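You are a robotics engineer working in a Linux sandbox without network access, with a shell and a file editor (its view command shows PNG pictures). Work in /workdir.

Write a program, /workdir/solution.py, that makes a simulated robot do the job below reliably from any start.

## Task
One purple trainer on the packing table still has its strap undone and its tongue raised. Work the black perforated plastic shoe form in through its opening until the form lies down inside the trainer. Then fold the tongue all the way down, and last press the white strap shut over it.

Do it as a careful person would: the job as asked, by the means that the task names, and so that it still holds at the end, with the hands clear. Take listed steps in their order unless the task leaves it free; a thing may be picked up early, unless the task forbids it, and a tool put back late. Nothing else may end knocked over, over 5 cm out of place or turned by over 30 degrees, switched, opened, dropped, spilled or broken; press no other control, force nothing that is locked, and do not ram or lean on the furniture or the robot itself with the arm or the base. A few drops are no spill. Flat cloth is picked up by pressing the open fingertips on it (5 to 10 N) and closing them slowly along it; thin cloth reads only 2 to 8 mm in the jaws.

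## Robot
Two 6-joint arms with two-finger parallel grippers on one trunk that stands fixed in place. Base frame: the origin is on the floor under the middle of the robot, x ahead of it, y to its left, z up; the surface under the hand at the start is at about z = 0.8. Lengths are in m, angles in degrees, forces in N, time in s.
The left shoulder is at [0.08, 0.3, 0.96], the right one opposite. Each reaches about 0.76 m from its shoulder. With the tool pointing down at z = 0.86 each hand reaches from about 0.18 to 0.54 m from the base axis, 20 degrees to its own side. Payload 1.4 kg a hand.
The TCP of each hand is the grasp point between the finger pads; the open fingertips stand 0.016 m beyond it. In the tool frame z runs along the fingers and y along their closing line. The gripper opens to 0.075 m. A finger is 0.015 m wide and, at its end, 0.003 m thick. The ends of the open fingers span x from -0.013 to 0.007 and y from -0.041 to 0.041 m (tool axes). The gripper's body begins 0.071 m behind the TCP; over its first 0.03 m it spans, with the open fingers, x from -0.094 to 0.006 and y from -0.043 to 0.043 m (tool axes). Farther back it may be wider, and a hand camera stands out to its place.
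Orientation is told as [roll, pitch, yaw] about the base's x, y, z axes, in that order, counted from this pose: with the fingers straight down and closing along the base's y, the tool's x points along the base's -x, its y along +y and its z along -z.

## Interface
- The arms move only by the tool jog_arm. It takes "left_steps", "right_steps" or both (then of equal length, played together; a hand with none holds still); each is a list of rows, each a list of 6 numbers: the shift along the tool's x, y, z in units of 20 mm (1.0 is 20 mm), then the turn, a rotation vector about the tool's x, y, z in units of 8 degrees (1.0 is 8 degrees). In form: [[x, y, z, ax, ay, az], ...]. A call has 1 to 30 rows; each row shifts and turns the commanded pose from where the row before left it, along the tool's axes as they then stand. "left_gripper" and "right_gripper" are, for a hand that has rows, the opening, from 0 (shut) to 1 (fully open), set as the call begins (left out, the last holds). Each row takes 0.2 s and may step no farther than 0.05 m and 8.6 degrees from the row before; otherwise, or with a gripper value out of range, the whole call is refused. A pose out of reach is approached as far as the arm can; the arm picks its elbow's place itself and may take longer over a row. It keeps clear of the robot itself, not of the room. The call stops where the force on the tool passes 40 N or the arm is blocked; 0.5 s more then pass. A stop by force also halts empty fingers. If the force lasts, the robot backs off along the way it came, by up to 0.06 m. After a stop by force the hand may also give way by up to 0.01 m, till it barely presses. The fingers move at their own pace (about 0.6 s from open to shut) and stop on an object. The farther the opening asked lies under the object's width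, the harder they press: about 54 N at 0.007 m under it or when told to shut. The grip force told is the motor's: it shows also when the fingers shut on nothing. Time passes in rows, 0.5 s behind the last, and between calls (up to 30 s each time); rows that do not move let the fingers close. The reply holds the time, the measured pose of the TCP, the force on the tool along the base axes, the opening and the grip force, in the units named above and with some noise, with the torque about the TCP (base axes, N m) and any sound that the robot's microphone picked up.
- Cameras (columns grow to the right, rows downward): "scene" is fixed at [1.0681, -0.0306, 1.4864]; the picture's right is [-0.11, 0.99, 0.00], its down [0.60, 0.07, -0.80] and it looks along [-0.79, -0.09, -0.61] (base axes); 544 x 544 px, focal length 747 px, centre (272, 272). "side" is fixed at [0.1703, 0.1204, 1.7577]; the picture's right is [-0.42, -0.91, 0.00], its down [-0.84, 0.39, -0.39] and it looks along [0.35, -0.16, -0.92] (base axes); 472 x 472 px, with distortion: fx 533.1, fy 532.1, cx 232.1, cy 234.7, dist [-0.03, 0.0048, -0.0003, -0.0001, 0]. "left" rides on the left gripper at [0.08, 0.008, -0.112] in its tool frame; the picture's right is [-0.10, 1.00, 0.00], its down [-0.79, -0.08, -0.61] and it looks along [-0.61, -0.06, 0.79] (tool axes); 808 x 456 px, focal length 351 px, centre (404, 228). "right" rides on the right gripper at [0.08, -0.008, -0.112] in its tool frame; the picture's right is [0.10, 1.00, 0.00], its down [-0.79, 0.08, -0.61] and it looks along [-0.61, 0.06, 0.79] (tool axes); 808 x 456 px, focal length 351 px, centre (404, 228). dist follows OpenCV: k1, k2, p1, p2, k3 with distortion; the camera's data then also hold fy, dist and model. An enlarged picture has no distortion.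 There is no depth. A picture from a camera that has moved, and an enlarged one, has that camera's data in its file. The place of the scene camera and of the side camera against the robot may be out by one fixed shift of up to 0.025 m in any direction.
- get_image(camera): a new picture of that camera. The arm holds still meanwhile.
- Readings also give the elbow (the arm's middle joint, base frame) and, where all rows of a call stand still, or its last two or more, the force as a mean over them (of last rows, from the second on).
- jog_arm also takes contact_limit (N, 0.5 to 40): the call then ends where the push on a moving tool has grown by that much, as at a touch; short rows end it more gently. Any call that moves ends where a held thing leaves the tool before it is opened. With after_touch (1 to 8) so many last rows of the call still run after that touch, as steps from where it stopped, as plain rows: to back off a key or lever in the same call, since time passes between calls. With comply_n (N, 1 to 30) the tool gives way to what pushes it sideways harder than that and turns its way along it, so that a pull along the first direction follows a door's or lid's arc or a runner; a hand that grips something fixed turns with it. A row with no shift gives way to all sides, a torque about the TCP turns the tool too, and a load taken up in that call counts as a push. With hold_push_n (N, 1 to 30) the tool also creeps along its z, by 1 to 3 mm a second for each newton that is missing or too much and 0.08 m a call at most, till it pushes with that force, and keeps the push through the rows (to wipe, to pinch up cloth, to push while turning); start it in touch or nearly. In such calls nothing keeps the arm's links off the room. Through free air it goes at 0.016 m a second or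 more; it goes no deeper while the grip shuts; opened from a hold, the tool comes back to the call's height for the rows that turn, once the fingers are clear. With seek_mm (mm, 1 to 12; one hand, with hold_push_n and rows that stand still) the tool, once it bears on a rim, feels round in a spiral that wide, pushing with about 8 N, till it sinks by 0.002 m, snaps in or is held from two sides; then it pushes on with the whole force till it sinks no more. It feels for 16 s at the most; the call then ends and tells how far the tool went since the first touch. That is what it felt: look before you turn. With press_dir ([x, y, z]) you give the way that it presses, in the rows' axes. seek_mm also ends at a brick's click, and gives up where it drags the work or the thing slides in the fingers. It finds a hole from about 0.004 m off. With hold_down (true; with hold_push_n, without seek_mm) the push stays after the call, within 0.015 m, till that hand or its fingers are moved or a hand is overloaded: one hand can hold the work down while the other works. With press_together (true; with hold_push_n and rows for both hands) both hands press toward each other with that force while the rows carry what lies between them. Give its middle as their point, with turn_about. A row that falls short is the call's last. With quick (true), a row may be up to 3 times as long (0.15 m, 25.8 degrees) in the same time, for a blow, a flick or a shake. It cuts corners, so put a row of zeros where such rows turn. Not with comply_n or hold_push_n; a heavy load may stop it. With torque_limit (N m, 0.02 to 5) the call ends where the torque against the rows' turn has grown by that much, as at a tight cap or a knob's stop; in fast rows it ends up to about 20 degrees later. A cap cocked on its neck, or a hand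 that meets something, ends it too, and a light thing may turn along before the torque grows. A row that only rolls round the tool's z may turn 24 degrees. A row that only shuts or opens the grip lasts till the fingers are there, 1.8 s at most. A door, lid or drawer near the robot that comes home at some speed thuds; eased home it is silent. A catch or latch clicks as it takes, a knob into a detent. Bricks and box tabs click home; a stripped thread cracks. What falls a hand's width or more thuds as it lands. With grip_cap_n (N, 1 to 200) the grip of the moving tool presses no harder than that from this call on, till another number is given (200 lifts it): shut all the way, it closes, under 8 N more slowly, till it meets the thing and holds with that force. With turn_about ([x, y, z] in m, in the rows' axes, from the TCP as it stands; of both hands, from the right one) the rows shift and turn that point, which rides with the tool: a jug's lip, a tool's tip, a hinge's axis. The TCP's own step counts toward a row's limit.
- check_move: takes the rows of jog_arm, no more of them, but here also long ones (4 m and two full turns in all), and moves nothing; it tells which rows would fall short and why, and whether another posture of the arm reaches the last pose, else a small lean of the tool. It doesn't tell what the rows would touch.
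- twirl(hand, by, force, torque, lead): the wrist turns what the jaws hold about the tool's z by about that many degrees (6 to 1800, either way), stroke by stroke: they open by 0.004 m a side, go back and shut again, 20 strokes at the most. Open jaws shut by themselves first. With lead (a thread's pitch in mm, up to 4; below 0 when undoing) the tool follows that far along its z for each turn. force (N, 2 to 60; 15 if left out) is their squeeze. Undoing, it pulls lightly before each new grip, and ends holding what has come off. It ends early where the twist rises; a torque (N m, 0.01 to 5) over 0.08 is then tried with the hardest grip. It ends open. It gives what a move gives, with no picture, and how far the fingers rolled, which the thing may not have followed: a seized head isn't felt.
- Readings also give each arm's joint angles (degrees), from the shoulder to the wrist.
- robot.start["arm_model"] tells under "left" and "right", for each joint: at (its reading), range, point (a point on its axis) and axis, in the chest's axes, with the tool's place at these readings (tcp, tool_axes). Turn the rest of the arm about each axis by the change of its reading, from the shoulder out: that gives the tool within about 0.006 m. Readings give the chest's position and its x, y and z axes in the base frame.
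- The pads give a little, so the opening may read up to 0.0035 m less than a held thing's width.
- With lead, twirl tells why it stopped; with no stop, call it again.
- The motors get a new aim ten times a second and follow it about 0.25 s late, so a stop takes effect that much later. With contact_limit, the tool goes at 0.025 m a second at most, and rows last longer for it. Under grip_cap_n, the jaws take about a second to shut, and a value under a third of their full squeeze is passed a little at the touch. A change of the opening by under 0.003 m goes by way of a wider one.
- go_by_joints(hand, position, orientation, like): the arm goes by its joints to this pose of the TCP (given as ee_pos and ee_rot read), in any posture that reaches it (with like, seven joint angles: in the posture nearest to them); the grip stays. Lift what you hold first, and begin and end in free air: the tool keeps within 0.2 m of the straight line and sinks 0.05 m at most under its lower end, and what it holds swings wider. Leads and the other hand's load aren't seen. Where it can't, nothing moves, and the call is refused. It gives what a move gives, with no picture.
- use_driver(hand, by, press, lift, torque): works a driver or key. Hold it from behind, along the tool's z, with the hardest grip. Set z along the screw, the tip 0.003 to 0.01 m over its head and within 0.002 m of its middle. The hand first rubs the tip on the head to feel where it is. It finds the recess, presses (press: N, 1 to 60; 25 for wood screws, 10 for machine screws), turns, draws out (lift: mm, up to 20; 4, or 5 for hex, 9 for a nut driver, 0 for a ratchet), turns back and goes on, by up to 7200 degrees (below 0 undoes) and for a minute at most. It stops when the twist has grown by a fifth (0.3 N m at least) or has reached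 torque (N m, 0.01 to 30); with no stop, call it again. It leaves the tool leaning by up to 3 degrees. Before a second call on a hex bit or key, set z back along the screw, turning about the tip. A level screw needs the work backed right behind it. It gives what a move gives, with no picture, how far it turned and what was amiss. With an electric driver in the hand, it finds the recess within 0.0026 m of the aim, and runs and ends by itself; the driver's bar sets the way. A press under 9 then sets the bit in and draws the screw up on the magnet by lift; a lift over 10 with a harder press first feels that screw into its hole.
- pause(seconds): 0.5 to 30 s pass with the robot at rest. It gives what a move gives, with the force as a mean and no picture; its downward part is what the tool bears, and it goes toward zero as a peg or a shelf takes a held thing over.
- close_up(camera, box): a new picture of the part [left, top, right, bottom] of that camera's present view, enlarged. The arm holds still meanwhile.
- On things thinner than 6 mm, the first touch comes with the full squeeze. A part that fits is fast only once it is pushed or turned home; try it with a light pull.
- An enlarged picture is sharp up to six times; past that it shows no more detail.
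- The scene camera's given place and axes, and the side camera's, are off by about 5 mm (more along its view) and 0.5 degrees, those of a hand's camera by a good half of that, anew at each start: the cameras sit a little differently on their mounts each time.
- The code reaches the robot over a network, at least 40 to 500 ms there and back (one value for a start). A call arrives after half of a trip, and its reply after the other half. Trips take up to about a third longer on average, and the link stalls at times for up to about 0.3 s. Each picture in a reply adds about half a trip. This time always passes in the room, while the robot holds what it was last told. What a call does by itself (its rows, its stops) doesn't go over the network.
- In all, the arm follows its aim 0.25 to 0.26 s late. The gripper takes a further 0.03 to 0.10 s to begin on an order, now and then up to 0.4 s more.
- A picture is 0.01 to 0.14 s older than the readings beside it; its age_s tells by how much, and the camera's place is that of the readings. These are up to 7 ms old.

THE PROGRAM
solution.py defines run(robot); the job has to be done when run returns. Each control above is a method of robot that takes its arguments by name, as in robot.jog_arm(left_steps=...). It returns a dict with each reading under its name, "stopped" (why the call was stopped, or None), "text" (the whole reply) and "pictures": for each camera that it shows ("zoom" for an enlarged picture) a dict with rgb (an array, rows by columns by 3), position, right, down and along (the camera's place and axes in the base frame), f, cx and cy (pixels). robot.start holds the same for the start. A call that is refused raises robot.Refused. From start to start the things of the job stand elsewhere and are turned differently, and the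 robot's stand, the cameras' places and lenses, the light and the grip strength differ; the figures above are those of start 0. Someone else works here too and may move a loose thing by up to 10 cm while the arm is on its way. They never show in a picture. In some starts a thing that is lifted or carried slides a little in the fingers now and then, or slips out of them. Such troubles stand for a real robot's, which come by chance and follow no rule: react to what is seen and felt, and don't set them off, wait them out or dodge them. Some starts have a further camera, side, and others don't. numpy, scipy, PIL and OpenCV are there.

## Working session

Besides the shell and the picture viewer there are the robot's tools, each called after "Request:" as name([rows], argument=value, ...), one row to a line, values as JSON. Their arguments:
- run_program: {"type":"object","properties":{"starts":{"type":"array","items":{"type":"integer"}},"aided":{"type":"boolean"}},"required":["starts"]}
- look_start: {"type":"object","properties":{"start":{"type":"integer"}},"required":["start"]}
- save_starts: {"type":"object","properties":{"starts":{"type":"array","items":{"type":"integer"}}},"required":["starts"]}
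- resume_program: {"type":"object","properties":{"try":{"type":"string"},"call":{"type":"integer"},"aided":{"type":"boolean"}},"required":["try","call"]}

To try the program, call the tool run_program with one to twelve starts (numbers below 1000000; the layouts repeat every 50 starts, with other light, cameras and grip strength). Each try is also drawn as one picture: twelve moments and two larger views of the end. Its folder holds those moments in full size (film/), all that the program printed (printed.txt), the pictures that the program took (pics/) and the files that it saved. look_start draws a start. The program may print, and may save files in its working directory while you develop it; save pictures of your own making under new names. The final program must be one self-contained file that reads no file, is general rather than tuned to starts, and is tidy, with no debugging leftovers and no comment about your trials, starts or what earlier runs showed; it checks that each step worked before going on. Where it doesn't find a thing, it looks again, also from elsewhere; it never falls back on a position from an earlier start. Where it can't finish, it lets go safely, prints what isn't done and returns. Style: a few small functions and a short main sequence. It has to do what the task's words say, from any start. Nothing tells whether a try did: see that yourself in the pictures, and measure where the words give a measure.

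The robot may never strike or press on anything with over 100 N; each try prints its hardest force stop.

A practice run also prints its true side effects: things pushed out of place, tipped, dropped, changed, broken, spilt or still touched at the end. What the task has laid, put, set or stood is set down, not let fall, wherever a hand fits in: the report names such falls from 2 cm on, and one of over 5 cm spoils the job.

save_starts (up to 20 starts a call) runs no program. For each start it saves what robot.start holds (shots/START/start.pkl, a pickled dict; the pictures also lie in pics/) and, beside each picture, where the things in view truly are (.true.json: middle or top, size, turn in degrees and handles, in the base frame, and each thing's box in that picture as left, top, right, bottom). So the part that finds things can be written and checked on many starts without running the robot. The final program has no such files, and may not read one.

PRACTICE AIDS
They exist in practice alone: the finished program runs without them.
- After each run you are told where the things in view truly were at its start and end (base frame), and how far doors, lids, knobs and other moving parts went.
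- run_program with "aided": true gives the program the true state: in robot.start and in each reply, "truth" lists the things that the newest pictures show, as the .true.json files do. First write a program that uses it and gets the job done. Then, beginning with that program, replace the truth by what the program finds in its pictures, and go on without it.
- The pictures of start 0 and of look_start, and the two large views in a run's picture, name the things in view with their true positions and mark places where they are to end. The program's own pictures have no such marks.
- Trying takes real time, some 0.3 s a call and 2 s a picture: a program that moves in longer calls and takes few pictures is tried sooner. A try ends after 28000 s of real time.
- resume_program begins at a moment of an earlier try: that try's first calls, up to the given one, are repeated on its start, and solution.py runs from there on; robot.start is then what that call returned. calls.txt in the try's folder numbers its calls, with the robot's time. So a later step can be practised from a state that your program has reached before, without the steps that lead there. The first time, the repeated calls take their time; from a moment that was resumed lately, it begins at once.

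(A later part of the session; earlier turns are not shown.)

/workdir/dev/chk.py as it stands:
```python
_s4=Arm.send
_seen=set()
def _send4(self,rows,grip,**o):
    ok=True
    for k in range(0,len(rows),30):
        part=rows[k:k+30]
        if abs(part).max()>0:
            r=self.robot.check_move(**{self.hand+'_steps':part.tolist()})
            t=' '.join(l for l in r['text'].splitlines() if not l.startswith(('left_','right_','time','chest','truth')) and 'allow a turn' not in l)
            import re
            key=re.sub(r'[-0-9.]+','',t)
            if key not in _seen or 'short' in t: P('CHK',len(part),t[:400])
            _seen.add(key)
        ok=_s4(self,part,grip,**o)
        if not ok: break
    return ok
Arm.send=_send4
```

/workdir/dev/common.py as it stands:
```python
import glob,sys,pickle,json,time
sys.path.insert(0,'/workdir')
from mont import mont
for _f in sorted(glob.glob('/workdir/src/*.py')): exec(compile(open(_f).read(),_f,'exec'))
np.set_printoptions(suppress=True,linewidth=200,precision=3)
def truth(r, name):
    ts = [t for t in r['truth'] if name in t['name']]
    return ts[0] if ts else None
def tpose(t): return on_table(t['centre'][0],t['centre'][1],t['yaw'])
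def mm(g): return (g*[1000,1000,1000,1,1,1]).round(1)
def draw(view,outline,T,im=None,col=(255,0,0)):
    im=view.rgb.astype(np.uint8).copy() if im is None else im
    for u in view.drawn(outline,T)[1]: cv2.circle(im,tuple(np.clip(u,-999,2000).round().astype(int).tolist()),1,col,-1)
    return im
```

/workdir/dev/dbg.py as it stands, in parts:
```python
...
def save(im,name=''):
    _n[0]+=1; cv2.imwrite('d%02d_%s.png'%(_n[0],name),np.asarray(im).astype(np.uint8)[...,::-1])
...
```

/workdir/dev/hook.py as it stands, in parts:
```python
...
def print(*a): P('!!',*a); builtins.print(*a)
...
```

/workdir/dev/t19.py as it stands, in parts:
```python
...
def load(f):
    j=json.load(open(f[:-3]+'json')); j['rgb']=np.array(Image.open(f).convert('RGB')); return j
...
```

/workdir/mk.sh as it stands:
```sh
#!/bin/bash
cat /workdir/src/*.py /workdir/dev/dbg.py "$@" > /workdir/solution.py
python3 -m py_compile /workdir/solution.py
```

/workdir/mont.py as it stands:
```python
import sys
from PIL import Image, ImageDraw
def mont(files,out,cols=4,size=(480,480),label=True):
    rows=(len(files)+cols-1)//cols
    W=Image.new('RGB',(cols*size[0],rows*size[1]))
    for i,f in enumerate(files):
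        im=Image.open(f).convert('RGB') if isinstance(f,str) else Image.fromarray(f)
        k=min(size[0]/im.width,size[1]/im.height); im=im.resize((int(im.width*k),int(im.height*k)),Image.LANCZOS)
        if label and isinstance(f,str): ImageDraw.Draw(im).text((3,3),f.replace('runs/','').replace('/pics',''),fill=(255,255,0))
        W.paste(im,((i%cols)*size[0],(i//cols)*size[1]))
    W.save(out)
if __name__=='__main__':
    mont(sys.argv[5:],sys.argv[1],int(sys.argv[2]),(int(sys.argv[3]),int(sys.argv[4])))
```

View /workdir/runs/075_start4/film.png

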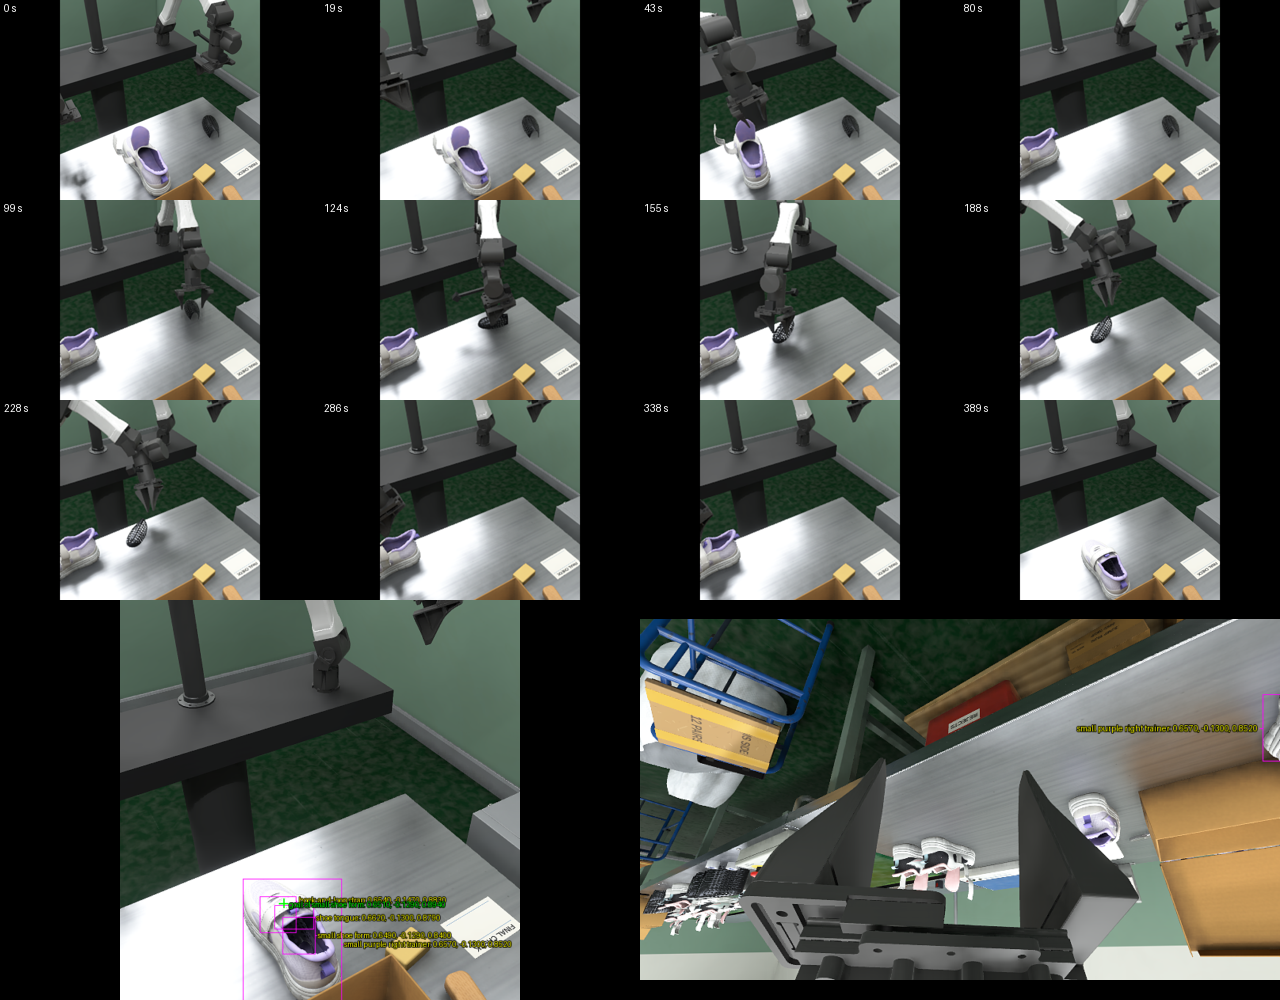

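```bash
cd /workdir && ls runs/075_start4/film; python3 -c "
from PIL import Image
im=Image.open('runs/075_start4/film.png').crop((230,870,520,1000)); im.resize((1160,520),Image.LANCZOS).save('/tmp/m.png')"; python3 -c "
import json
d=json.load(open('shots/4/pics/000_scene.true.json'))
for t in (d if isinstance(d,list) else d.get('things',d)): print(t)" | grep -i 'form\|right trainer\|goal'; ls dev old | head -120 | tr '\n' ' '
```

```text
00_0s.png
01_19s.png
02_43s.png
03_80s.png
04_99s.png
05_124s.png
06_155s.png
07_188s.png
08_228s.png
09_286s.png
10_338s.png
11_389s.png
{'name': 'small shoe form', 'centre': [0.606, 0.163, 0.818], 'size': [0.054, 0.106, 0.037], 'yaw': 63.0, 'tilt': 0, 'foot_top_z': [0.799, 0.836], 'box': [386, 313, 433, 375]}
{'name': 'small purple right trainer', 'centre': [0.644, -0.12, 0.852], 'size': [0.085, 0.231, 0.105], 'yaw': 89.0, 'tilt': 0, 'foot_top_z': [0.799, 0.904], 'box': [170, 369, 302, 534]}
dev: chk.py common.py dbg.py e1.py e10.py e11.py e12.py e13.py e14.py e15.py e16.py e17.py e18.py e19.py e2.py e20.py e21.py e22.py e23.py e24.py e25.py e26.py e27.py e28.py e29.py e3.py e30.py e4.py e5.py e6.py e7.py e8.py e9.py fitform.py fitshoe.py hook.py kin.py lib.py ortho.py shoe.pkl smoke.py t1.py t10.py t11.py t12.py t13.py t14.py t15.py t16.py t17.py t18.py t19.py t2.py t20.py t21.py t22.py t3.py t4.py t5.py t6.py t7.py t8.py t9.py vis.py  old: src1 src2 src3 src4 
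```

View /tmp/m.png

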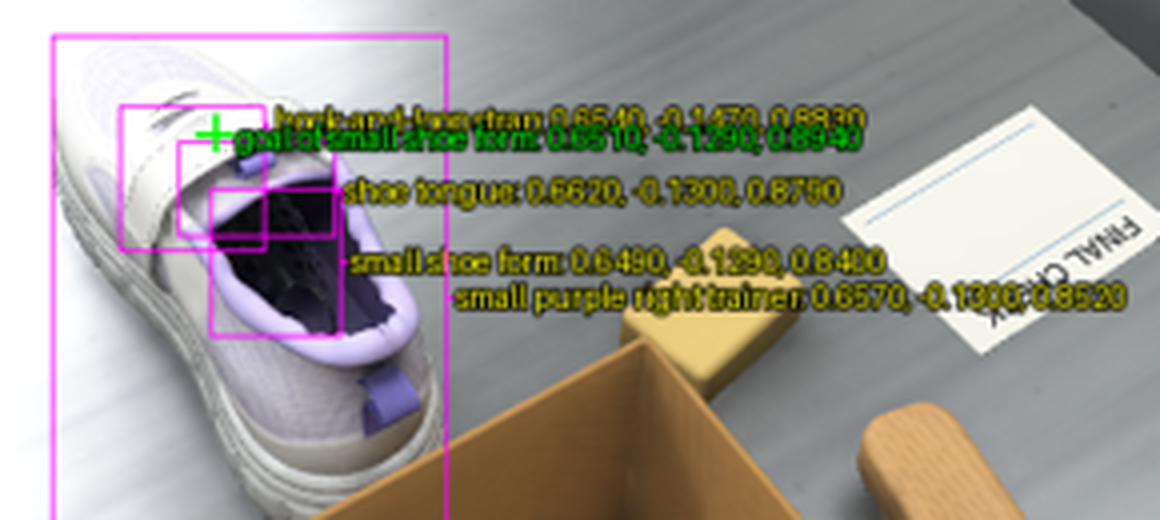

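```bash
cd /workdir && timeout 500 python3 dev/smoke.py 2 2>&1 | tail -8; cat src/*.py > solution.py && python3 -m py_compile solution.py && python3 dev/chk.py 2>&1 | tail; cp solution.py final_v2.py; cp -r src src_v2; grep -n 'truth\|open(\|imwrite\|pickle' solution.py
```

```text
{'the shoe form does not lie in the trainer': 3, 'the tongue is not down': 1, 'the strap is not shut': 3, 'the fingers have missed the trainer': 1, 'the arm was stopped on its way': 3, 'the shoe form does not sit right in the fingers': 1, 'the trainer is not where it was': 2, 'the shoe form is not where it was': 3, 'insert_form, fold_tongue, press_strap': 1}
Traceback (most recent call last):
  File "/workdir/dev/chk.py", line 1, in <module>
    _s4=Arm.send
        ^^^
NameError: name 'Arm' is not defined
```

Request:
run_program(starts=[30,31,32,33,34,35,36,37,38,39])

```text
start 30: the program ran to its end; ended at 414 s after 187 calls; force stops 0; side effects: none; picture: runs/076_start30/film.png
truly, at the start (base frame, m): small shoe form middle [0.506, -0.024, 0.818], turned 66.0 degrees; small purple right trainer middle [0.695, -0.18, 0.852], turned 17.0 degrees; shoe tongue middle [0.686, -0.148, 0.903], turned to 75.0 degrees (shut 0.0, open 75.0); hook-and-loop strap middle [0.637, -0.194, 0.882], turned to 88.0 degrees (shut 0.0, open 88.0); strap end middle [0.618, -0.2, 0.936], turned to 70.4 degrees (shut 0.0, open 70.0); inner side of the collar middle [0.679, -0.22, 0.871], turned to -0.0 degrees (shut 0.0, open 28.0); outer side of the collar middle [0.733, -0.203, 0.871], turned to -0.0 degrees (shut 0.0, open 28.0); check card middle [0.78, 0.19, 0.8], turned -88.0 degrees; outer side of the collar middle [0.815, -0.379, 0.871], turned to -0.0 degrees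 (shut 0.0, open 28.0); crepe rubber block middle [0.76, 0.06, 0.81], turned -78.0 degrees; inner side of the collar middle [0.82, -0.435, 0.871], turned to -0.0 degrees (shut 0.0, open 28.0)
truly, at the end (base frame, m): small shoe form middle [0.67, -0.181, 0.839], turned 23.0 degrees; small purple right trainer middle [0.676, -0.194, 0.852], turned 22.0 degrees; shoe tongue middle [0.678, -0.198, 0.879], turned to -0.0 degrees (shut 0.0, open 75.0); hook-and-loop strap middle [0.659, -0.198, 0.883], turned to -0.0 degrees (shut 0.0, open 88.0)
truly, parts that move: shoe tongue turns from 0 (shut) to 75 (open) degrees: 75 at the start, -0 to 75 on the way, -0 at the end; hook-and-loop strap turns from 0 (shut) to 88 (open) degrees: 88 at the start, -0 to 88 on the way, -0 at the end; strap end turns from 0 (shut) to 70 (open) degrees: 70.4 at the start, 70.4 to 70.4 on the way, 70.4 at the end; inner side of the collar turns from 0 (shut) to 28 (open) degrees: -0 at the start, -0 to -0 on the way, -0 at the end; outer side of the collar turns from 0 (shut) to 28 (open) degrees: -0 at the start, -0 to -0 on the way, -0 at the end; outer side of the collar turns from 0 (shut) to 28 (open) degrees: -0 at the start, -0 to -0 on the way, -0 at the end; inner side of the collar turns from 0 (shut) to 28 (open) degrees: -0 at the start, -0 to -0 on the way, -0 at the end; shoe tongue turns from 0 (shut) to 75 (open) degrees: 75 at the start, 75 to 75 on the way, 75 at the end
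put_trainer_back: the trainer is out of reach
put_trainer_back: the trainer is out of reach
put_trainer_back: the trainer is out of reach
put_trainer_back: the trainer is out of reach
put_trainer_back: the trainer is out of reach
put_trainer_back: the trainer is out of reach
put_trainer_back: the trainer is out of reach
put_trainer_back: the trainer is out of reach
put_trainer_back: the trainer is out of reach
put_trainer_back: the trainer is out of reach
Not done: put_trainer_back

start 31: the program ran to its end; ended at 309 s after 159 calls; force stops 0; side effects: none; picture: runs/076_start31/film.png
truly, at the start (base frame, m): small shoe form middle [0.636, 0.221, 0.818], turned -85.0 degrees; small purple right trainer middle [0.559, -0.063, 0.852], turned -160.0 degrees; shoe tongue middle [0.57, -0.095, 0.903], turned to 75.0 degrees (shut 0.0, open 75.0); hook-and-loop strap middle [0.616, -0.045, 0.882], turned to 88.0 degrees (shut 0.0, open 88.0); outer side of the collar middle [0.521, -0.042, 0.871], turned to -0.0 degrees (shut 0.0, open 28.0); inner side of the collar middle [0.574, -0.022, 0.871], turned to -0.0 degrees (shut 0.0, open 28.0); check card middle [0.73, 0.24, 0.8], turned -88.0 degrees; strap end middle [0.636, -0.039, 0.936], turned to 70.4 degrees (shut 0.0, open 70.0); crepe rubber block middle [0.71, 0.11, 0.81], turned -78.0 degrees; strap end middle [0.802, -0.323, 0.869], turned to -0.0 degrees (shut 0.0, open 70.0); small purple left trainer middle [0.801, -0.355, 0.852], turned -86.0 degrees
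truly, at the end (base frame, m): small shoe form middle [0.56, -0.051, 0.84], turned -152.0 degrees; small purple right trainer middle [0.562, -0.054, 0.852], turned -157.0 degrees; shoe tongue middle [0.56, -0.05, 0.879], turned to -0.0 degrees (shut 0.0, open 75.0); hook-and-loop strap middle [0.579, -0.05, 0.883], turned to -0.0 degrees (shut 0.0, open 88.0)
truly, parts that move: shoe tongue turns from 0 (shut) to 75 (open) degrees: 75 at the start, -0 to 75 on the way, -0 at the end; hook-and-loop strap turns from 0 (shut) to 88 (open) degrees: 88 at the start, -0 to 88 on the way, -0 at the end; outer side of the collar turns from 0 (shut) to 28 (open) degrees: -0 at the start, -0 to 4.2 on the way, -0 at the end; inner side of the collar turns from 0 (shut) to 28 (open) degrees: -0 at the start, -0 to 13.8 on the way, -0 at the end; strap end turns from 0 (shut) to 70 (open) degrees: 70.4 at the start, 70.4 to 70.4 on the way, 70.4 at the end; strap end turns from 0 (shut) to 70 (open) degrees: -0 at the start, -0 to -0 on the way, -0 at the end; outer side of the collar turns from 0 (shut) to 28 (open) degrees: -0 at the start, -0 to -0 on the way, -0 at the end; outer side of the collar turns from 0 (shut) to 28 (open) degrees: -0 at the start, -0 to -0 on the way, -0 at the end

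start 32: the program ran to its end; ended at 329 s after 140 calls; force stops 0; side effects: none; picture: runs/076_start32/film.png
truly, at the start (base frame, m): small shoe form middle [0.505, 0.259, 0.818], turned -43.0 degrees; small purple right trainer middle [0.502, -0.08, 0.852], turned -33.0 degrees; shoe tongue middle [0.521, -0.053, 0.903], turned to 75.0 degrees (shut 0.0, open 75.0); hook-and-loop strap middle [0.454, -0.045, 0.882], turned to 88.0 degrees (shut 0.0, open 88.0); outer side of the collar middle [0.508, -0.124, 0.871], turned to -0.0 degrees (shut 0.0, open 28.0); inner side of the collar middle [0.46, -0.093, 0.871], turned to -0.0 degrees (shut 0.0, open 28.0); strap end middle [0.437, -0.034, 0.936], turned to 70.4 degrees (shut 0.0, open 70.0); check card middle [0.73, 0.24, 0.8], turned -88.0 degrees; crepe rubber block middle [0.71, 0.11, 0.81], turned -78.0 degrees; small purple left trainer middle [0.801, -0.355, 0.852], turned -86.0 degrees
truly, at the end (base frame, m): small shoe form middle [0.521, -0.051, 0.84], turned -37.0 degrees; small purple right trainer middle [0.496, -0.093, 0.852], turned -36.0 degrees; shoe tongue middle [0.494, -0.097, 0.879], turned to -0.0 degrees (shut 0.0, open 75.0); hook-and-loop strap middle [0.484, -0.081, 0.883], turned to -0.0 degrees (shut 0.0, open 88.0); outer side of the collar middle [0.5, -0.137, 0.871], turned to -0.0 degrees (shut 0.0, open 28.0); inner side of the collar middle [0.454, -0.105, 0.871], turned to -0.0 degrees (shut 0.0, open 28.0)
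truly, parts that move: shoe tongue turns from 0 (shut) to 75 (open) degrees: 75 at the start, -0 to 75 on the way, -0 at the end; hook-and-loop strap turns from 0 (shut) to 88 (open) degrees: 88 at the start, -0 to 88 on the way, -0 at the end; outer side of the collar turns from 0 (shut) to 28 (open) degrees: -0 at the start, -0 to 8.4 on the way, -0 at the end; inner side of the collar turns from 0 (shut) to 28 (open) degrees: -0 at the start, -0 to 12.5 on the way, -0 at the end; strap end turns from 0 (shut) to 70 (open) degrees: 70.4 at the start, -0 to 70.4 on the way, -0 at the end; top drawer slides from 0 (shut) to 415 (open) mm: 0 at the start, 0 to 0 on the way, 0 at the end; shoe tongue turns from 0 (shut) to 75 (open) degrees: 75 at the start, 75 to 75 on the way, 75 at the end; hook-and-loop strap turns from 0 (shut) to 88 (open) degrees: 88 at the start, -0 to 88 on the way, -0 at the end
insert_form: the shoe form is not where it was

start 33: the program ran to its end; ended at 348 s after 160 calls; force stops 0; side effects: none; picture: runs/076_start33/film.png
truly, at the start (base frame, m): small shoe form middle [0.521, 0.106, 0.818], turned 8.0 degrees; small purple right trainer middle [0.6, -0.15, 0.852], turned -39.0 degrees; shoe tongue middle [0.621, -0.125, 0.903], turned to 75.0 degrees (shut 0.0, open 75.0); hook-and-loop strap middle [0.555, -0.11, 0.882], turned to 88.0 degrees (shut 0.0, open 88.0); inner side of the collar middle [0.557, -0.159, 0.871], turned to -0.0 degrees (shut 0.0, open 28.0); outer side of the collar middle [0.601, -0.194, 0.871], turned to -0.0 degrees (shut 0.0, open 28.0); strap end middle [0.54, -0.097, 0.936], turned to 70.4 degrees (shut 0.0, open 70.0); check card middle [0.73, 0.19, 0.8], turned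 -88.0 degrees; outer side of the collar middle [0.765, -0.379, 0.871], turned to -0.0 degrees (shut 0.0, open 28.0); crepe rubber block middle [0.71, 0.06, 0.81], turned -78.0 degrees; strap end middle [0.802, -0.373, 0.869], turned to -0.0 degrees (shut 0.0, open 70.0); small purple left trainer middle [0.801, -0.405, 0.852], turned -86.0 degrees; top drawer middle [0.662, 0.58, 0.661], slid to 0.0 (shut 0.0, open 0.415)
truly, at the end (base frame, m): small shoe form middle [0.606, -0.152, 0.84], turned -34.0 degrees; small purple right trainer middle [0.6, -0.161, 0.852], turned -36.0 degrees; shoe tongue middle [0.597, -0.165, 0.879], turned to -0.0 degrees (shut 0.0, open 75.0); hook-and-loop strap middle [0.587, -0.148, 0.883], turned to -0.0 degrees (shut 0.0, open 88.0); inner side of the collar middle [0.557, -0.172, 0.871], turned to -0.0 degrees (shut 0.0, open 28.0)
truly, parts that move: shoe tongue turns from 0 (shut) to 75 (open) degrees: 75 at the start, -0 to 75 on the way, -0 at the end; hook-and-loop strap turns from 0 (shut) to 88 (open) degrees: 88 at the start, -0 to 88 on the way, -0 at the end; inner side of the collar turns from 0 (shut) to 28 (open) degrees: -0 at the start, -0 to 14.2 on the way, -0 at the end; outer side of the collar turns from 0 (shut) to 28 (open) degrees: -0 at the start, -0 to -0 on the way, -0 at the end; strap end turns from 0 (shut) to 70 (open) degrees: 70.4 at the start, 70.4 to 70.4 on the way, 70.4 at the end; outer side of the collar turns from 0 (shut) to 28 (open) degrees: -0 at the start, -0 to -0 on the way, -0 at the end; strap end turns from 0 (shut) to 70 (open) degrees: -0 at the start, -0 to -0 on the way, -0 at the end; top drawer slides from 0 (shut) to 415 (open) mm: 0 at the start, 0 to 0 on the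 way, 0 at the end
insert_form: the shoe form is not where it was

start 34: the program ran to its end; ended at 350 s after 176 calls; force stops 0; side effects: none; picture: runs/076_start34/film.png
truly, at the start (base frame, m): small shoe form middle [0.579, 0.102, 0.818], turned -21.0 degrees; small purple right trainer middle [0.603, -0.255, 0.852], turned -174.0 degrees; shoe tongue middle [0.606, -0.288, 0.903], turned to 75.0 degrees (shut 0.0, open 75.0); hook-and-loop strap middle [0.663, -0.252, 0.882], turned to 88.0 degrees (shut 0.0, open 88.0); outer side of the collar middle [0.571, -0.225, 0.871], turned to -0.0 degrees (shut 0.0, open 28.0); inner side of the collar middle [0.627, -0.219, 0.871], turned to -0.0 degrees (shut 0.0, open 28.0); strap end middle [0.683, -0.25, 0.936], turned to 70.4 degrees (shut 0.0, open 70.0); check card middle [0.73, 0.14, 0.8], turned -88.0 degrees; outer side of the collar middle [0.765, -0.429, 0.871], turned to -0.0 degrees (shut 0.0, open 28.0); top drawer middle [0.662, 0.53, 0.661], slid to 0.0 (shut 0.0, open 0.415); strap end middle [0.802, -0.423, 0.869], turned to -0.0 degrees (shut 0.0, open 70.0); shoe tongue middle [0.797, -0.455, 0.879], turned to -0.0 degrees (shut 0.0, open 75.0); small purple left trainer middle [0.801, -0.455, 0.852], turned -86.0 degrees; crepe rubber block middle [0.71, 0.01, 0.81], turned -78.0 degrees
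truly, at the end (base frame, m): small shoe form middle [0.608, -0.268, 0.84], turned 180.0 degrees; small purple right trainer middle [0.608, -0.26, 0.852], turned -177.0 degrees; shoe tongue middle [0.607, -0.255, 0.879], turned to -0.0 degrees (shut 0.0, open 75.0); hook-and-loop strap middle [0.625, -0.261, 0.883], turned to -0.0 degrees (shut 0.0, open 88.0); strap end middle [0.576, -0.264, 0.869], turned to -0.0 degrees (shut 0.0, open 70.0); outer side of the collar middle [0.577, -0.228, 0.871], turned to -0.0 degrees (shut 0.0, open 28.0)
truly, parts that move: shoe tongue turns from 0 (shut) to 75 (open) degrees: 75 at the start, 75 to 75 on the way, 75 at the end; hook-and-loop strap turns from 0 (shut) to 88 (open) degrees: 88 at the start, -0 to 88 on the way, -0 at the end; outer side of the collar turns from 0 (shut) to 28 (open) degrees: -0 at the start, -0 to -0 on the way, -0 at the end; inner side of the collar turns from 0 (shut) to 28 (open) degrees: -0 at the start, -0 to 10.5 on the way, -0 at the end; strap end turns from 0 (shut) to 70 (open) degrees: 70.4 at the start, 70.4 to 70.4 on the way, 70.4 at the end; outer side of the collar turns from 0 (shut) to 28 (open) degrees: -0 at the start, -0 to -0 on the way, -0 at the end; top drawer slides from 0 (shut) to 415 (open) mm: 0 at the start, 0 to 0 on the way, 0 at the end; strap end turns from 0 (shut) to 70 (open) degrees: -0 at the start, -0 to -0 on the way, -0 at the end
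insert_form: the shoe form is not where it was

start 35: the program ran to its end; ended at 384 s after 175 calls; force stops 0; side effects: none; picture: runs/076_start35/film.png
truly, at the start (base frame, m): small shoe form middle [0.641, 0.181, 0.818], turned 44.0 degrees; small purple right trainer middle [0.652, -0.168, 0.852], turned -87.0 degrees; shoe tongue middle [0.685, -0.167, 0.903], turned to 75.0 degrees (shut 0.0, open 75.0); hook-and-loop strap middle [0.651, -0.109, 0.882], turned to 88.0 degrees (shut 0.0, open 88.0); outer side of the collar middle [0.62, -0.199, 0.871], turned to -0.0 degrees (shut 0.0, open 28.0); inner side of the collar middle [0.617, -0.143, 0.871], turned to -0.0 degrees (shut 0.0, open 28.0); strap end middle [0.65, -0.089, 0.936], turned to 70.4 degrees (shut 0.0, open 70.0); check card middle [0.78, 0.19, 0.8], turned -88.0 degrees; outer side of the collar middle [0.815, -0.379, 0.871], turned to -0.0 degrees (shut 0.0, open 28.0); crepe rubber block middle [0.76, 0.06, 0.81], turned -78.0 degrees
truly, at the end (base frame, m): small shoe form middle [0.648, -0.171, 0.839], turned -91.0 degrees; small purple right trainer middle [0.636, -0.172, 0.852], turned -90.0 degrees; shoe tongue middle [0.631, -0.173, 0.879], turned to -0.0 degrees (shut 0.0, open 75.0); hook-and-loop strap middle [0.638, -0.155, 0.883], turned to -0.0 degrees (shut 0.0, open 88.0)
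truly, parts that move: shoe tongue turns from 0 (shut) to 75 (open) degrees: 75 at the start, -0 to 75 on the way, -0 at the end; hook-and-loop strap turns from 0 (shut) to 88 (open) degrees: 88 at the start, -0 to 88 on the way, -0 at the end; outer side of the collar turns from 0 (shut) to 28 (open) degrees: -0 at the start, -0 to -0 on the way, -0 at the end; inner side of the collar turns from 0 (shut) to 28 (open) degrees: -0 at the start, -0 to 9.3 on the way, -0 at the end; strap end turns from 0 (shut) to 70 (open) degrees: 70.4 at the start, -0 to 70.4 on the way, -0 at the end; outer side of the collar turns from 0 (shut) to 28 (open) degrees: -0 at the start, -0 to -0 on the way, -0 at the end; shoe tongue turns from 0 (shut) to 75 (open) degrees: 75 at the start, 75 to 75 on the way, 75 at the end; hook-and-loop strap turns from 0 (shut) to 88 (open) degrees: 88 at the start, 88 to 88 on the way, 88 at the end
insert_form: the shoe form is not where it was

start 36: the program ran to its end; ended at 501 s after 240 calls; force stops 0; side effects: check card was pushed out of place; picture: runs/076_start36/film.png
truly, at the start (base frame, m): small shoe form middle [0.685, 0.215, 0.818], turned 9.0 degrees; small purple right trainer middle [0.513, -0.096, 0.852], turned -18.0 degrees; shoe tongue middle [0.524, -0.065, 0.903], turned to 75.0 degrees (shut 0.0, open 75.0); hook-and-loop strap middle [0.457, -0.075, 0.882], turned to 88.0 degrees (shut 0.0, open 88.0); inner side of the collar middle [0.476, -0.119, 0.871], turned to -0.0 degrees (shut 0.0, open 28.0); outer side of the collar middle [0.53, -0.137, 0.871], turned to -0.0 degrees (shut 0.0, open 28.0); strap end middle [0.438, -0.068, 0.936], turned to 70.4 degrees (shut 0.0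, open 70.0); check card middle [0.78, 0.24, 0.8], turned -88.0 degrees; crepe rubber block middle [0.76, 0.11, 0.81], turned -78.0 degrees; outer side of the collar middle [0.815, -0.329, 0.871], turned to -0.0 degrees (shut 0.0, open 28.0); inner side of the collar middle [0.82, -0.385, 0.871], turned to -0.0 degrees (shut 0.0, open 28.0)
truly, at the end (base frame, m): small shoe form middle [0.516, -0.117, 0.84], turned -25.0 degrees; small purple right trainer middle [0.515, -0.111, 0.852], turned -21.0 degrees; shoe tongue middle [0.514, -0.115, 0.879], turned to -0.0 degrees (shut 0.0, open 75.0); hook-and-loop strap middle [0.5, -0.102, 0.883], turned to -0.0 degrees (shut 0.0, open 88.0); inner side of the collar middle [0.478, -0.133, 0.871], turned to -0.0 degrees (shut 0.0, open 28.0)
truly, parts that move: shoe tongue turns from 0 (shut) to 75 (open) degrees: 75 at the start, -0 to 75 on the way, -0 at the end; hook-and-loop strap turns from 0 (shut) to 88 (open) degrees: 88 at the start, -0 to 88 on the way, -0 at the end; inner side of the collar turns from 0 (shut) to 28 (open) degrees: -0 at the start, -0 to -0 on the way, -0 at the end; outer side of the collar turns from 0 (shut) to 28 (open) degrees: -0 at the start, -0 to -0 on the way, -0 at the end; strap end turns from 0 (shut) to 70 (open) degrees: 70.4 at the start, 70.4 to 70.4 on the way, 70.4 at the end; outer side of the collar turns from 0 (shut) to 28 (open) degrees: -0 at the start, -0 to -0 on the way, -0 at the end; inner side of the collar turns from 0 (shut) to 28 (open) degrees: -0 at the start, -0 to -0 on the way, -0 at the end; inner side of the collar turns from 0 (shut) to 28 (open) degrees: -0 at the start, -0 to -0 on the way, -0 at the end
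insert_form: the shoe form is not where it was
insert_form: the shoe form is not where it was
insert_form: the shoe form is not where it was

start 37: the program ran to its end; ended at 281 s after 142 calls; force stops 0; side effects: none; picture: runs/076_start37/film.png
truly, at the start (base frame, m): small shoe form middle [0.549, 0.177, 0.818], turned 99.0 degrees; small purple right trainer middle [0.479, -0.127, 0.852], turned 154.0 degrees; shoe tongue middle [0.463, -0.157, 0.903], turned to 75.0 degrees (shut 0.0, open 75.0); hook-and-loop strap middle [0.531, -0.156, 0.882], turned to 88.0 degrees (shut 0.0, open 88.0); strap end middle [0.549, -0.166, 0.936], turned to 70.4 degrees (shut 0.0, open 70.0); inner side of the collar middle [0.518, -0.109, 0.871], turned to -0.0 degrees (shut 0.0, open 28.0); outer side of the collar middle [0.467, -0.085, 0.871], turned to -0.0 degrees (shut 0.0, open 28.0); check card middle [0.68, 0.24, 0.8], turned -88.0 degrees; outer side of the collar middle [0.715, -0.329, 0.871], turned to -0.0 degrees (shut 0.0, open 28.0); crepe rubber block middle [0.66, 0.11, 0.81], turned -78.0 degrees; strap end middle [0.752, -0.323, 0.869], turned to -0.0 degrees (shut 0.0, open 70.0); small purple left trainer middle [0.751, -0.355, 0.852], turned -86.0 degrees; rubber stamp middle [0.82, 0.29, 0.838], turned -85.0 degrees; nail brush middle [0.78, 0.12, 0.816], turned -10.0 degrees
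truly, at the end (base frame, m): small shoe form middle [0.481, -0.134, 0.84], turned 153.0 degrees; small purple right trainer middle [0.484, -0.133, 0.852], turned 153.0 degrees; shoe tongue middle [0.485, -0.128, 0.879], turned to -0.0 degrees (shut 0.0, open 75.0); hook-and-loop strap middle [0.498, -0.142, 0.883], turned to -0.0 degrees (shut 0.0, open 88.0); strap end middle [0.454, -0.121, 0.869], turned to -0.0 degrees (shut 0.0, open 70.0)
truly, parts that move: shoe tongue turns from 0 (shut) to 75 (open) degrees: 75 at the start, -0 to 75 on the way, -0 at the end; hook-and-loop strap turns from 0 (shut) to 88 (open) degrees: 88 at the start, -0 to 88 on the way, -0 at the end; strap end turns from 0 (shut) to 70 (open) degrees: 70.4 at the start, 70.4 to 70.4 on the way, 70.4 at the end; inner side of the collar turns from 0 (shut) to 28 (open) degrees: -0 at the start, -0 to -0 on the way, -0 at the end; outer side of the collar turns from 0 (shut) to 28 (open) degrees: -0 at the start, -0 to -0 on the way, -0 at the end; outer side of the collar turns from 0 (shut) to 28 (open) degrees: -0 at the start, -0 to -0 on the way, -0 at the end; strap end turns from 0 (shut) to 70 (open) degrees: -0 at the start, -0 to -0 on the way, -0 at the end; strap end turns from 0 (shut) to 70 (open) degrees: 70.4 at the start, -0 to 70.4 on the way, -0 at the end

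start 38: the program ran to its end; ended at 295 s after 143 calls; force stops 0; side effects: none; picture: runs/076_start38/film.png
truly, at the start (base frame, m): small shoe form middle [0.554, 0.173, 0.818], turned 86.0 degrees; small purple right trainer middle [0.451, -0.178, 0.852], turned 33.0 degrees; shoe tongue middle [0.434, -0.15, 0.903], turned to 75.0 degrees (shut 0.0, open 75.0); hook-and-loop strap middle [0.4, -0.209, 0.882], turned to 88.0 degrees (shut 0.0, open 88.0); inner side of the collar middle [0.447, -0.222, 0.871], turned to -0.0 degrees (shut 0.0, open 28.0); strap end middle [0.383, -0.22, 0.936], turned to 70.4 degrees (shut 0.0, open 70.0); outer side of the collar middle [0.494, -0.19, 0.871], turned to -0.0 degrees (shut 0.0, open 28.0); check card middle [0.68, 0.24, 0.8], turned -88.0 degrees; outer side of the collar middle [0.715, -0.329, 0.871], turned to -0.0 degrees (shut 0.0, open 28.0); crepe rubber block middle [0.66, 0.11, 0.81], turned -78.0 degrees; inner side of the collar middle [0.72, -0.385, 0.871], turned to -0.0 degrees (shut 0.0, open 28.0); shoe tongue middle [0.747, -0.355, 0.879], turned to -0.0 degrees (shut 0.0, open 75.0); strap end middle [0.752, -0.323, 0.869], turned to -0.0 degrees (shut 0.0, open 70.0); small purple left trainer middle [0.751, -0.355, 0.852], turned -86.0 degrees; hook-and-loop strap middle [0.755, -0.372, 0.883], turned to -0.0 degrees (shut 0.0, open 88.0); nail brush middle [0.78, 0.12, 0.816], turned -10.0 degrees
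truly, at the end (base frame, m): small shoe form middle [0.445, -0.17, 0.839], turned 36.0 degrees; small purple right trainer middle [0.453, -0.181, 0.852], turned 34.0 degrees; shoe tongue middle [0.456, -0.184, 0.879], turned to -0.0 degrees (shut 0.0, open 75.0); hook-and-loop strap middle [0.437, -0.188, 0.883], turned to -0.0 degrees (shut 0.0, open 88.0); inner side of the collar middle [0.449, -0.224, 0.871], turned to -0.0 degrees (shut 0.0, open 28.0); outer side of the collar middle [0.496, -0.192, 0.871], turned to -0.0 degrees (shut 0.0, open 28.0); strap end middle [0.478, -0.161, 0.869], turned to -0.0 degrees (shut 0.0, open 70.0)
truly, parts that move: shoe tongue turns from 0 (shut) to 75 (open) degrees: 75 at the start, 75 to 75 on the way, 75 at the end; hook-and-loop strap turns from 0 (shut) to 88 (open) degrees: 88 at the start, 88 to 88 on the way, 88 at the end; inner side of the collar turns from 0 (shut) to 28 (open) degrees: -0 at the start, -0 to -0 on the way, -0 at the end; strap end turns from 0 (shut) to 70 (open) degrees: 70.4 at the start, 70.4 to 70.4 on the way, 70.4 at the end; outer side of the collar turns from 0 (shut) to 28 (open) degrees: -0 at the start, -0 to -0 on the way, -0 at the end; outer side of the collar turns from 0 (shut) to 28 (open) degrees: -0 at the start, -0 to -0 on the way, -0 at the end; inner side of the collar turns from 0 (shut) to 28 (open) degrees: -0 at the start, -0 to -0 on the way, -0 at the end; shoe tongue turns from 0 (shut) to 75 (open) degrees: -0 at the start, -0 to -0 on the way, -0 at the end

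start 39: the program ran to its end; ended at 324 s after 171 calls; force stops 0; side effects: none; picture: runs/076_start39/film.png
truly, at the start (base frame, m): small shoe form middle [0.535, 0.236, 0.818], turned -124.0 degrees; small purple right trainer middle [0.617, -0.05, 0.852], turned 46.0 degrees; shoe tongue middle [0.594, -0.026, 0.903], turned to 75.0 degrees (shut 0.0, open 75.0); hook-and-loop strap middle [0.574, -0.091, 0.882], turned to 88.0 degrees (shut 0.0, open 88.0); strap end middle [0.559, -0.105, 0.936], turned to 70.4 degrees (shut 0.0, open 70.0); inner side of the collar middle [0.622, -0.093, 0.871], turned to -0.0 degrees (shut 0.0, open 28.0); check card middle [0.73, 0.24, 0.8], turned -88.0 degrees; outer side of the collar middle [0.661, -0.052, 0.871], turned to -0.0 degrees (shut 0.0, open 28.0); outer side of the collar middle [0.765, -0.329, 0.871], turned to -0.0 degrees (shut 0.0, open 28.0); crepe rubber block middle [0.71, 0.11, 0.81], turned -78.0 degrees; small purple left trainer middle [0.801, -0.355, 0.852], turned -86.0 degrees
truly, at the end (base frame, m): small shoe form middle [0.601, -0.049, 0.839], turned 46.0 degrees; small purple right trainer middle [0.61, -0.059, 0.852], turned 48.0 degrees; shoe tongue middle [0.613, -0.061, 0.879], turned to -0.0 degrees (shut 0.0, open 75.0); hook-and-loop strap middle [0.596, -0.07, 0.883], turned to -0.0 degrees (shut 0.0, open 88.0)
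truly, parts that move: shoe tongue turns from 0 (shut) to 75 (open) degrees: 75 at the start, -0 to 75 on the way, -0 at the end; hook-and-loop strap turns from 0 (shut) to 88 (open) degrees: 88 at the start, -0 to 88 on the way, -0 at the end; strap end turns from 0 (shut) to 70 (open) degrees: 70.4 at the start, -0 to 70.4 on the way, -0 at the end; inner side of the collar turns from 0 (shut) to 28 (open) degrees: -0 at the start, -0 to 13.5 on the way, -0 at the end; outer side of the collar turns from 0 (shut) to 28 (open) degrees: -0 at the start, -0 to -0 on the way, -0 at the end; outer side of the collar turns from 0 (shut) to 28 (open) degrees: -0 at the start, -0 to -0 on the way, -0 at the end; shoe box lid turns from 0 (shut) to 125 (open) degrees: 108 at the start, 108 to 108 on the way, 108 at the end; outer side of the collar turns from 0 (shut) to 28 (open) degrees: -0 at the start, -0 to -0 on the way, -0 at the end
insert_form: the shoe form is not where it was
```

View /workdir/runs/076_start36/film.png

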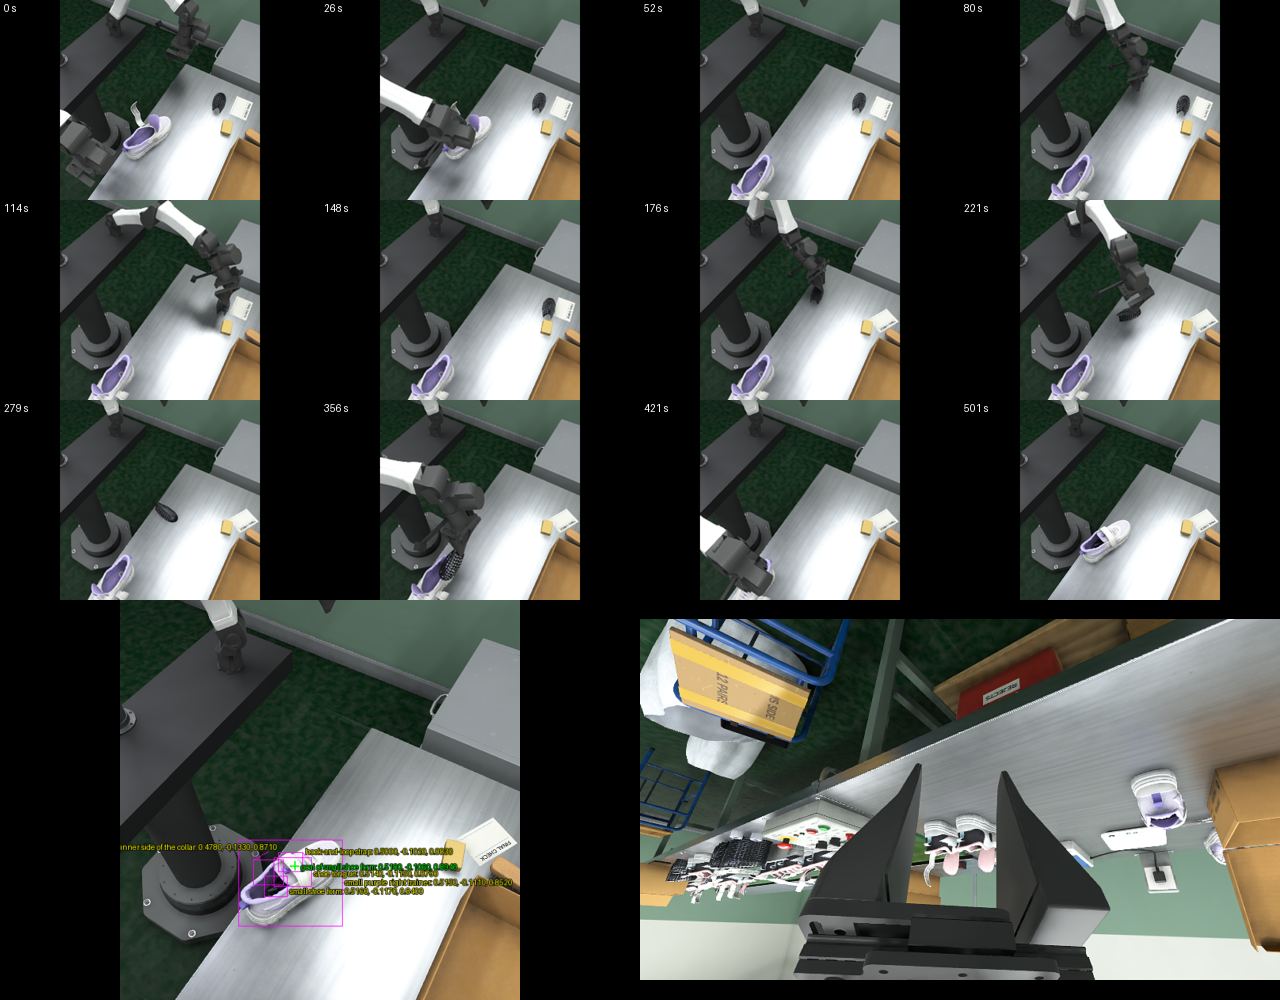

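```bash
cd /workdir && ls runs/076_start36/pics | grep png | tr '\n' ' '; head -c 1500 runs/076_start36/calls.txt
```

```text
000_left.png 000_right.png 000_scene.png 000_side.png 005_side.png 009_right.png 010_zoom.png 013_right.png 028_side.png 032_left.png 037_left.png 051_left.png 052_zoom.png 056_side.png 060_left.png 065_left.png 080_left.png 081_zoom.png 085_side.png 089_left.png 092_left.png 107_left.png 111_left.png 125_left.png 129_left.png 133_side.png 136_right.png 141_right.png 157_left.png 161_left.png 178_right.png 182_right.png 186_right.png 194_right.png 197_right.png 199_right.png 200_right.png 210_right.png 221_right.png 239_right.png 243_right.png 244_zoom.png 256_right.png 257_zoom.png 260_right.png 261_zoom.png 265_right.png 276_right.png 277_zoom.png 1 5.5 s jog_arm
2 10.9 s jog_arm
3 11.0 s get_image
4 19.3 s jog_arm
5 20.6 s jog_arm
6 20.7 s get_image
7 21.3 s close_up
8 22.8 s jog_arm
9 23.6 s jog_arm
10 23.7 s get_image
11 25.6 s jog_arm
12 28.8 s jog_arm
13 29.8 s jog_arm
14 36.7 s jog_arm
15 40.9 s jog_arm
16 42.5 s jog_arm
17 43.5 s jog_arm
18 45.1 s jog_arm
19 51.7 s jog_arm
20 52.9 s jog_arm
21 53.0 s get_image
22 61.3 s jog_arm
23 63.7 s jog_arm
24 63.8 s get_image
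25 65.4 s jog_arm
26 66.2 s jog_arm
27 67.0 s jog_arm
28 67.1 s get_image
29 70.2 s jog_arm
30 71.0 s jog_arm
31 73.8 s jog_arm
32 74.8 s jog_arm
33 78.4 s jog_arm
34 79.6 s jog_arm
35 80.6 s jog_arm
36 82.2 s jog_arm
37 88.9 s jog_arm
38 91.1 s jog_arm
39 91.2 s get_image
40 91.6 s close_up
41 98.6 s jog_arm
42 99.6 s jog_arm
43 99.7 s get_image
44 107.7 s jog_arm
45 110.5 s jog_arm
46 110.6 s get_image
47 112.1 s jog_arm
48 112.9 s jog_arm
49 113.7 s jog_arm
50 113.8 s get_image
51 117.1 s jog_arm
52 117.9 s jog_arm
53 121.2 s jog_arm
54 122.2 s jog_arm
55 126.2 s jog_arm
56 127.0 s jog_arm
57 128.8 s jog_arm
58 129.8 s jog_arm
59 131.4 s jog_arm
60 138.1 s jog_arm
61 140.7 s jog_arm
62 140.8 s get_image
63 141.2 s close_up
64 148.3 s jog_arm
65 149.3 s jog_arm
66 149.4 s get_image
67 157.5 s jog_arm
68 160.1 s jog_arm
69 160.2 s get_image
70 162.1 s jog_arm
71 163.1 s jog_arm
72 163.1 s get_image
73 166.4 s jog_arm
74 167.2 s jog_arm
75 170.5 s jog_arm
76 171.5 s jog_arm
77 175.8 s jog_arm
78 176.5 s jog_arm
79 178.0 s jog_arm
80 179.0 s jog_arm
81
```

```bash
cd /workdir/runs/076_start36/pics && python3 /workdir/mont.py /tmp/m.png 3 520 294 037_left.png 065_left.png 092_left.png 051_left.png 080_left.png 107_left.png; cd /workdir; cat dev/hook.py; ./mk.sh dev/hook.py
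```

```text
# ---- debug hooks
_last={}
print0=print
import builtins
def P(*a): builtins.print(*a, file=_log, flush=True)
def print(*a): P('!!',*a); builtins.print(*a)
_send=Arm.send
import sys
def _send2(self,rows,grip,**o):
    ok=_send(self,rows,grip,**o); _last['r']=self.reply
    f=sys._getframe(1); names=[]
    while f and len(names)<3: names.append(f.f_code.co_name); f=f.f_back
    if 'park' in names and ok: return ok
    if names[0]=='grip' and grip is not None: return ok
    st=state(self.reply); 
    if st!=_last.get('st') or not ok or names[0]=='grip':
        c=_last.get('cell'); tip=self.tips(c.trainer.pose).round() if 'trace' in names and c.trainer.pose is not None else mm(gap(self.aim,self.at))[:3]
        P('%.0fs'%self.reply['time_s'],self.hand[0],'<'.join(n for n in names if n!='follow'),tip,'w%.0f'%(self.width*1e3),'F%.0f'%self.reply[self.hand+'_contact_force'][2],(self.reply['stopped'] or '')[:70],'|',st if st!=_last.get('st') else '')
    _last['st']=st
    return ok
Arm.send=_send2
_fit=fit
def fit(view,thing,guesses,reach,spread,least=.4):
    s,T=_fit(view,thing,guesses,reach,spread,least)
    t=truth(_last.get('r',{}),'form' if 'form' in thing.name else 'right trainer')
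    P('   see',('Z' if view.f>352 and view.rgb.shape[1]>800 else '')+thing.name,'%.2f'%s,mm(gap(tpose(t),T)) if t else (T[:3,3].round(3),yaw_of(T).round(),T[2,2].round(2)))
    save(draw(view,thing.outline,T),thing.name[-4:]); return s,T
_init=Cell.__init__
def _init2(self,robot):
    arms(robot); _init(self,robot); _last['cell']=self
Cell.__init__=_init2

_survey=survey
def survey(cell,*a):
    v=_survey(cell,*a); P('colour',v); return v
_press=press
def press(cell,pts,w):
    h=_press(cell,pts,w); P('seat' if pts is SEAT else 'strap' if pts is STRAP_SWEEP else 'tongue','%d'%h); return h
_colour=View.colour
def _colour2(self,T):
    spots = self.pixels(T, [*product((-0.003, 0, 0.003), (-0.005, 0, 0.005), [0])])
    c=np.median(sample(np.moveaxis(cv2.GaussianBlur(self.rgb,(0,0),.8),2,0).copy(), spots[None]), (1, 2))
    r=_colour(self,T); P('rgb',r,c.round(),'%.2f'%(np.log(c+12)@[.5,-1,.5])); return r
View.colour=_colour2
_restate=Arm.restate
def _restate2(self):
    m=mm(gap(self.aim,self.at)); _restate(self); P('RESTATE',m,mm(gap(self.aim,self.at)))
Arm.restate=_restate2
_ps=plan_slide
def plan_slide(t,g,*a):
    r=_ps(t,g,*a); P('plan',r[0],'w',r[1].width,'cost %.1f'%r[1].cost,'to',r[2][-1][:2,3],yaw_of(r[2][-1]).round()); return r
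```

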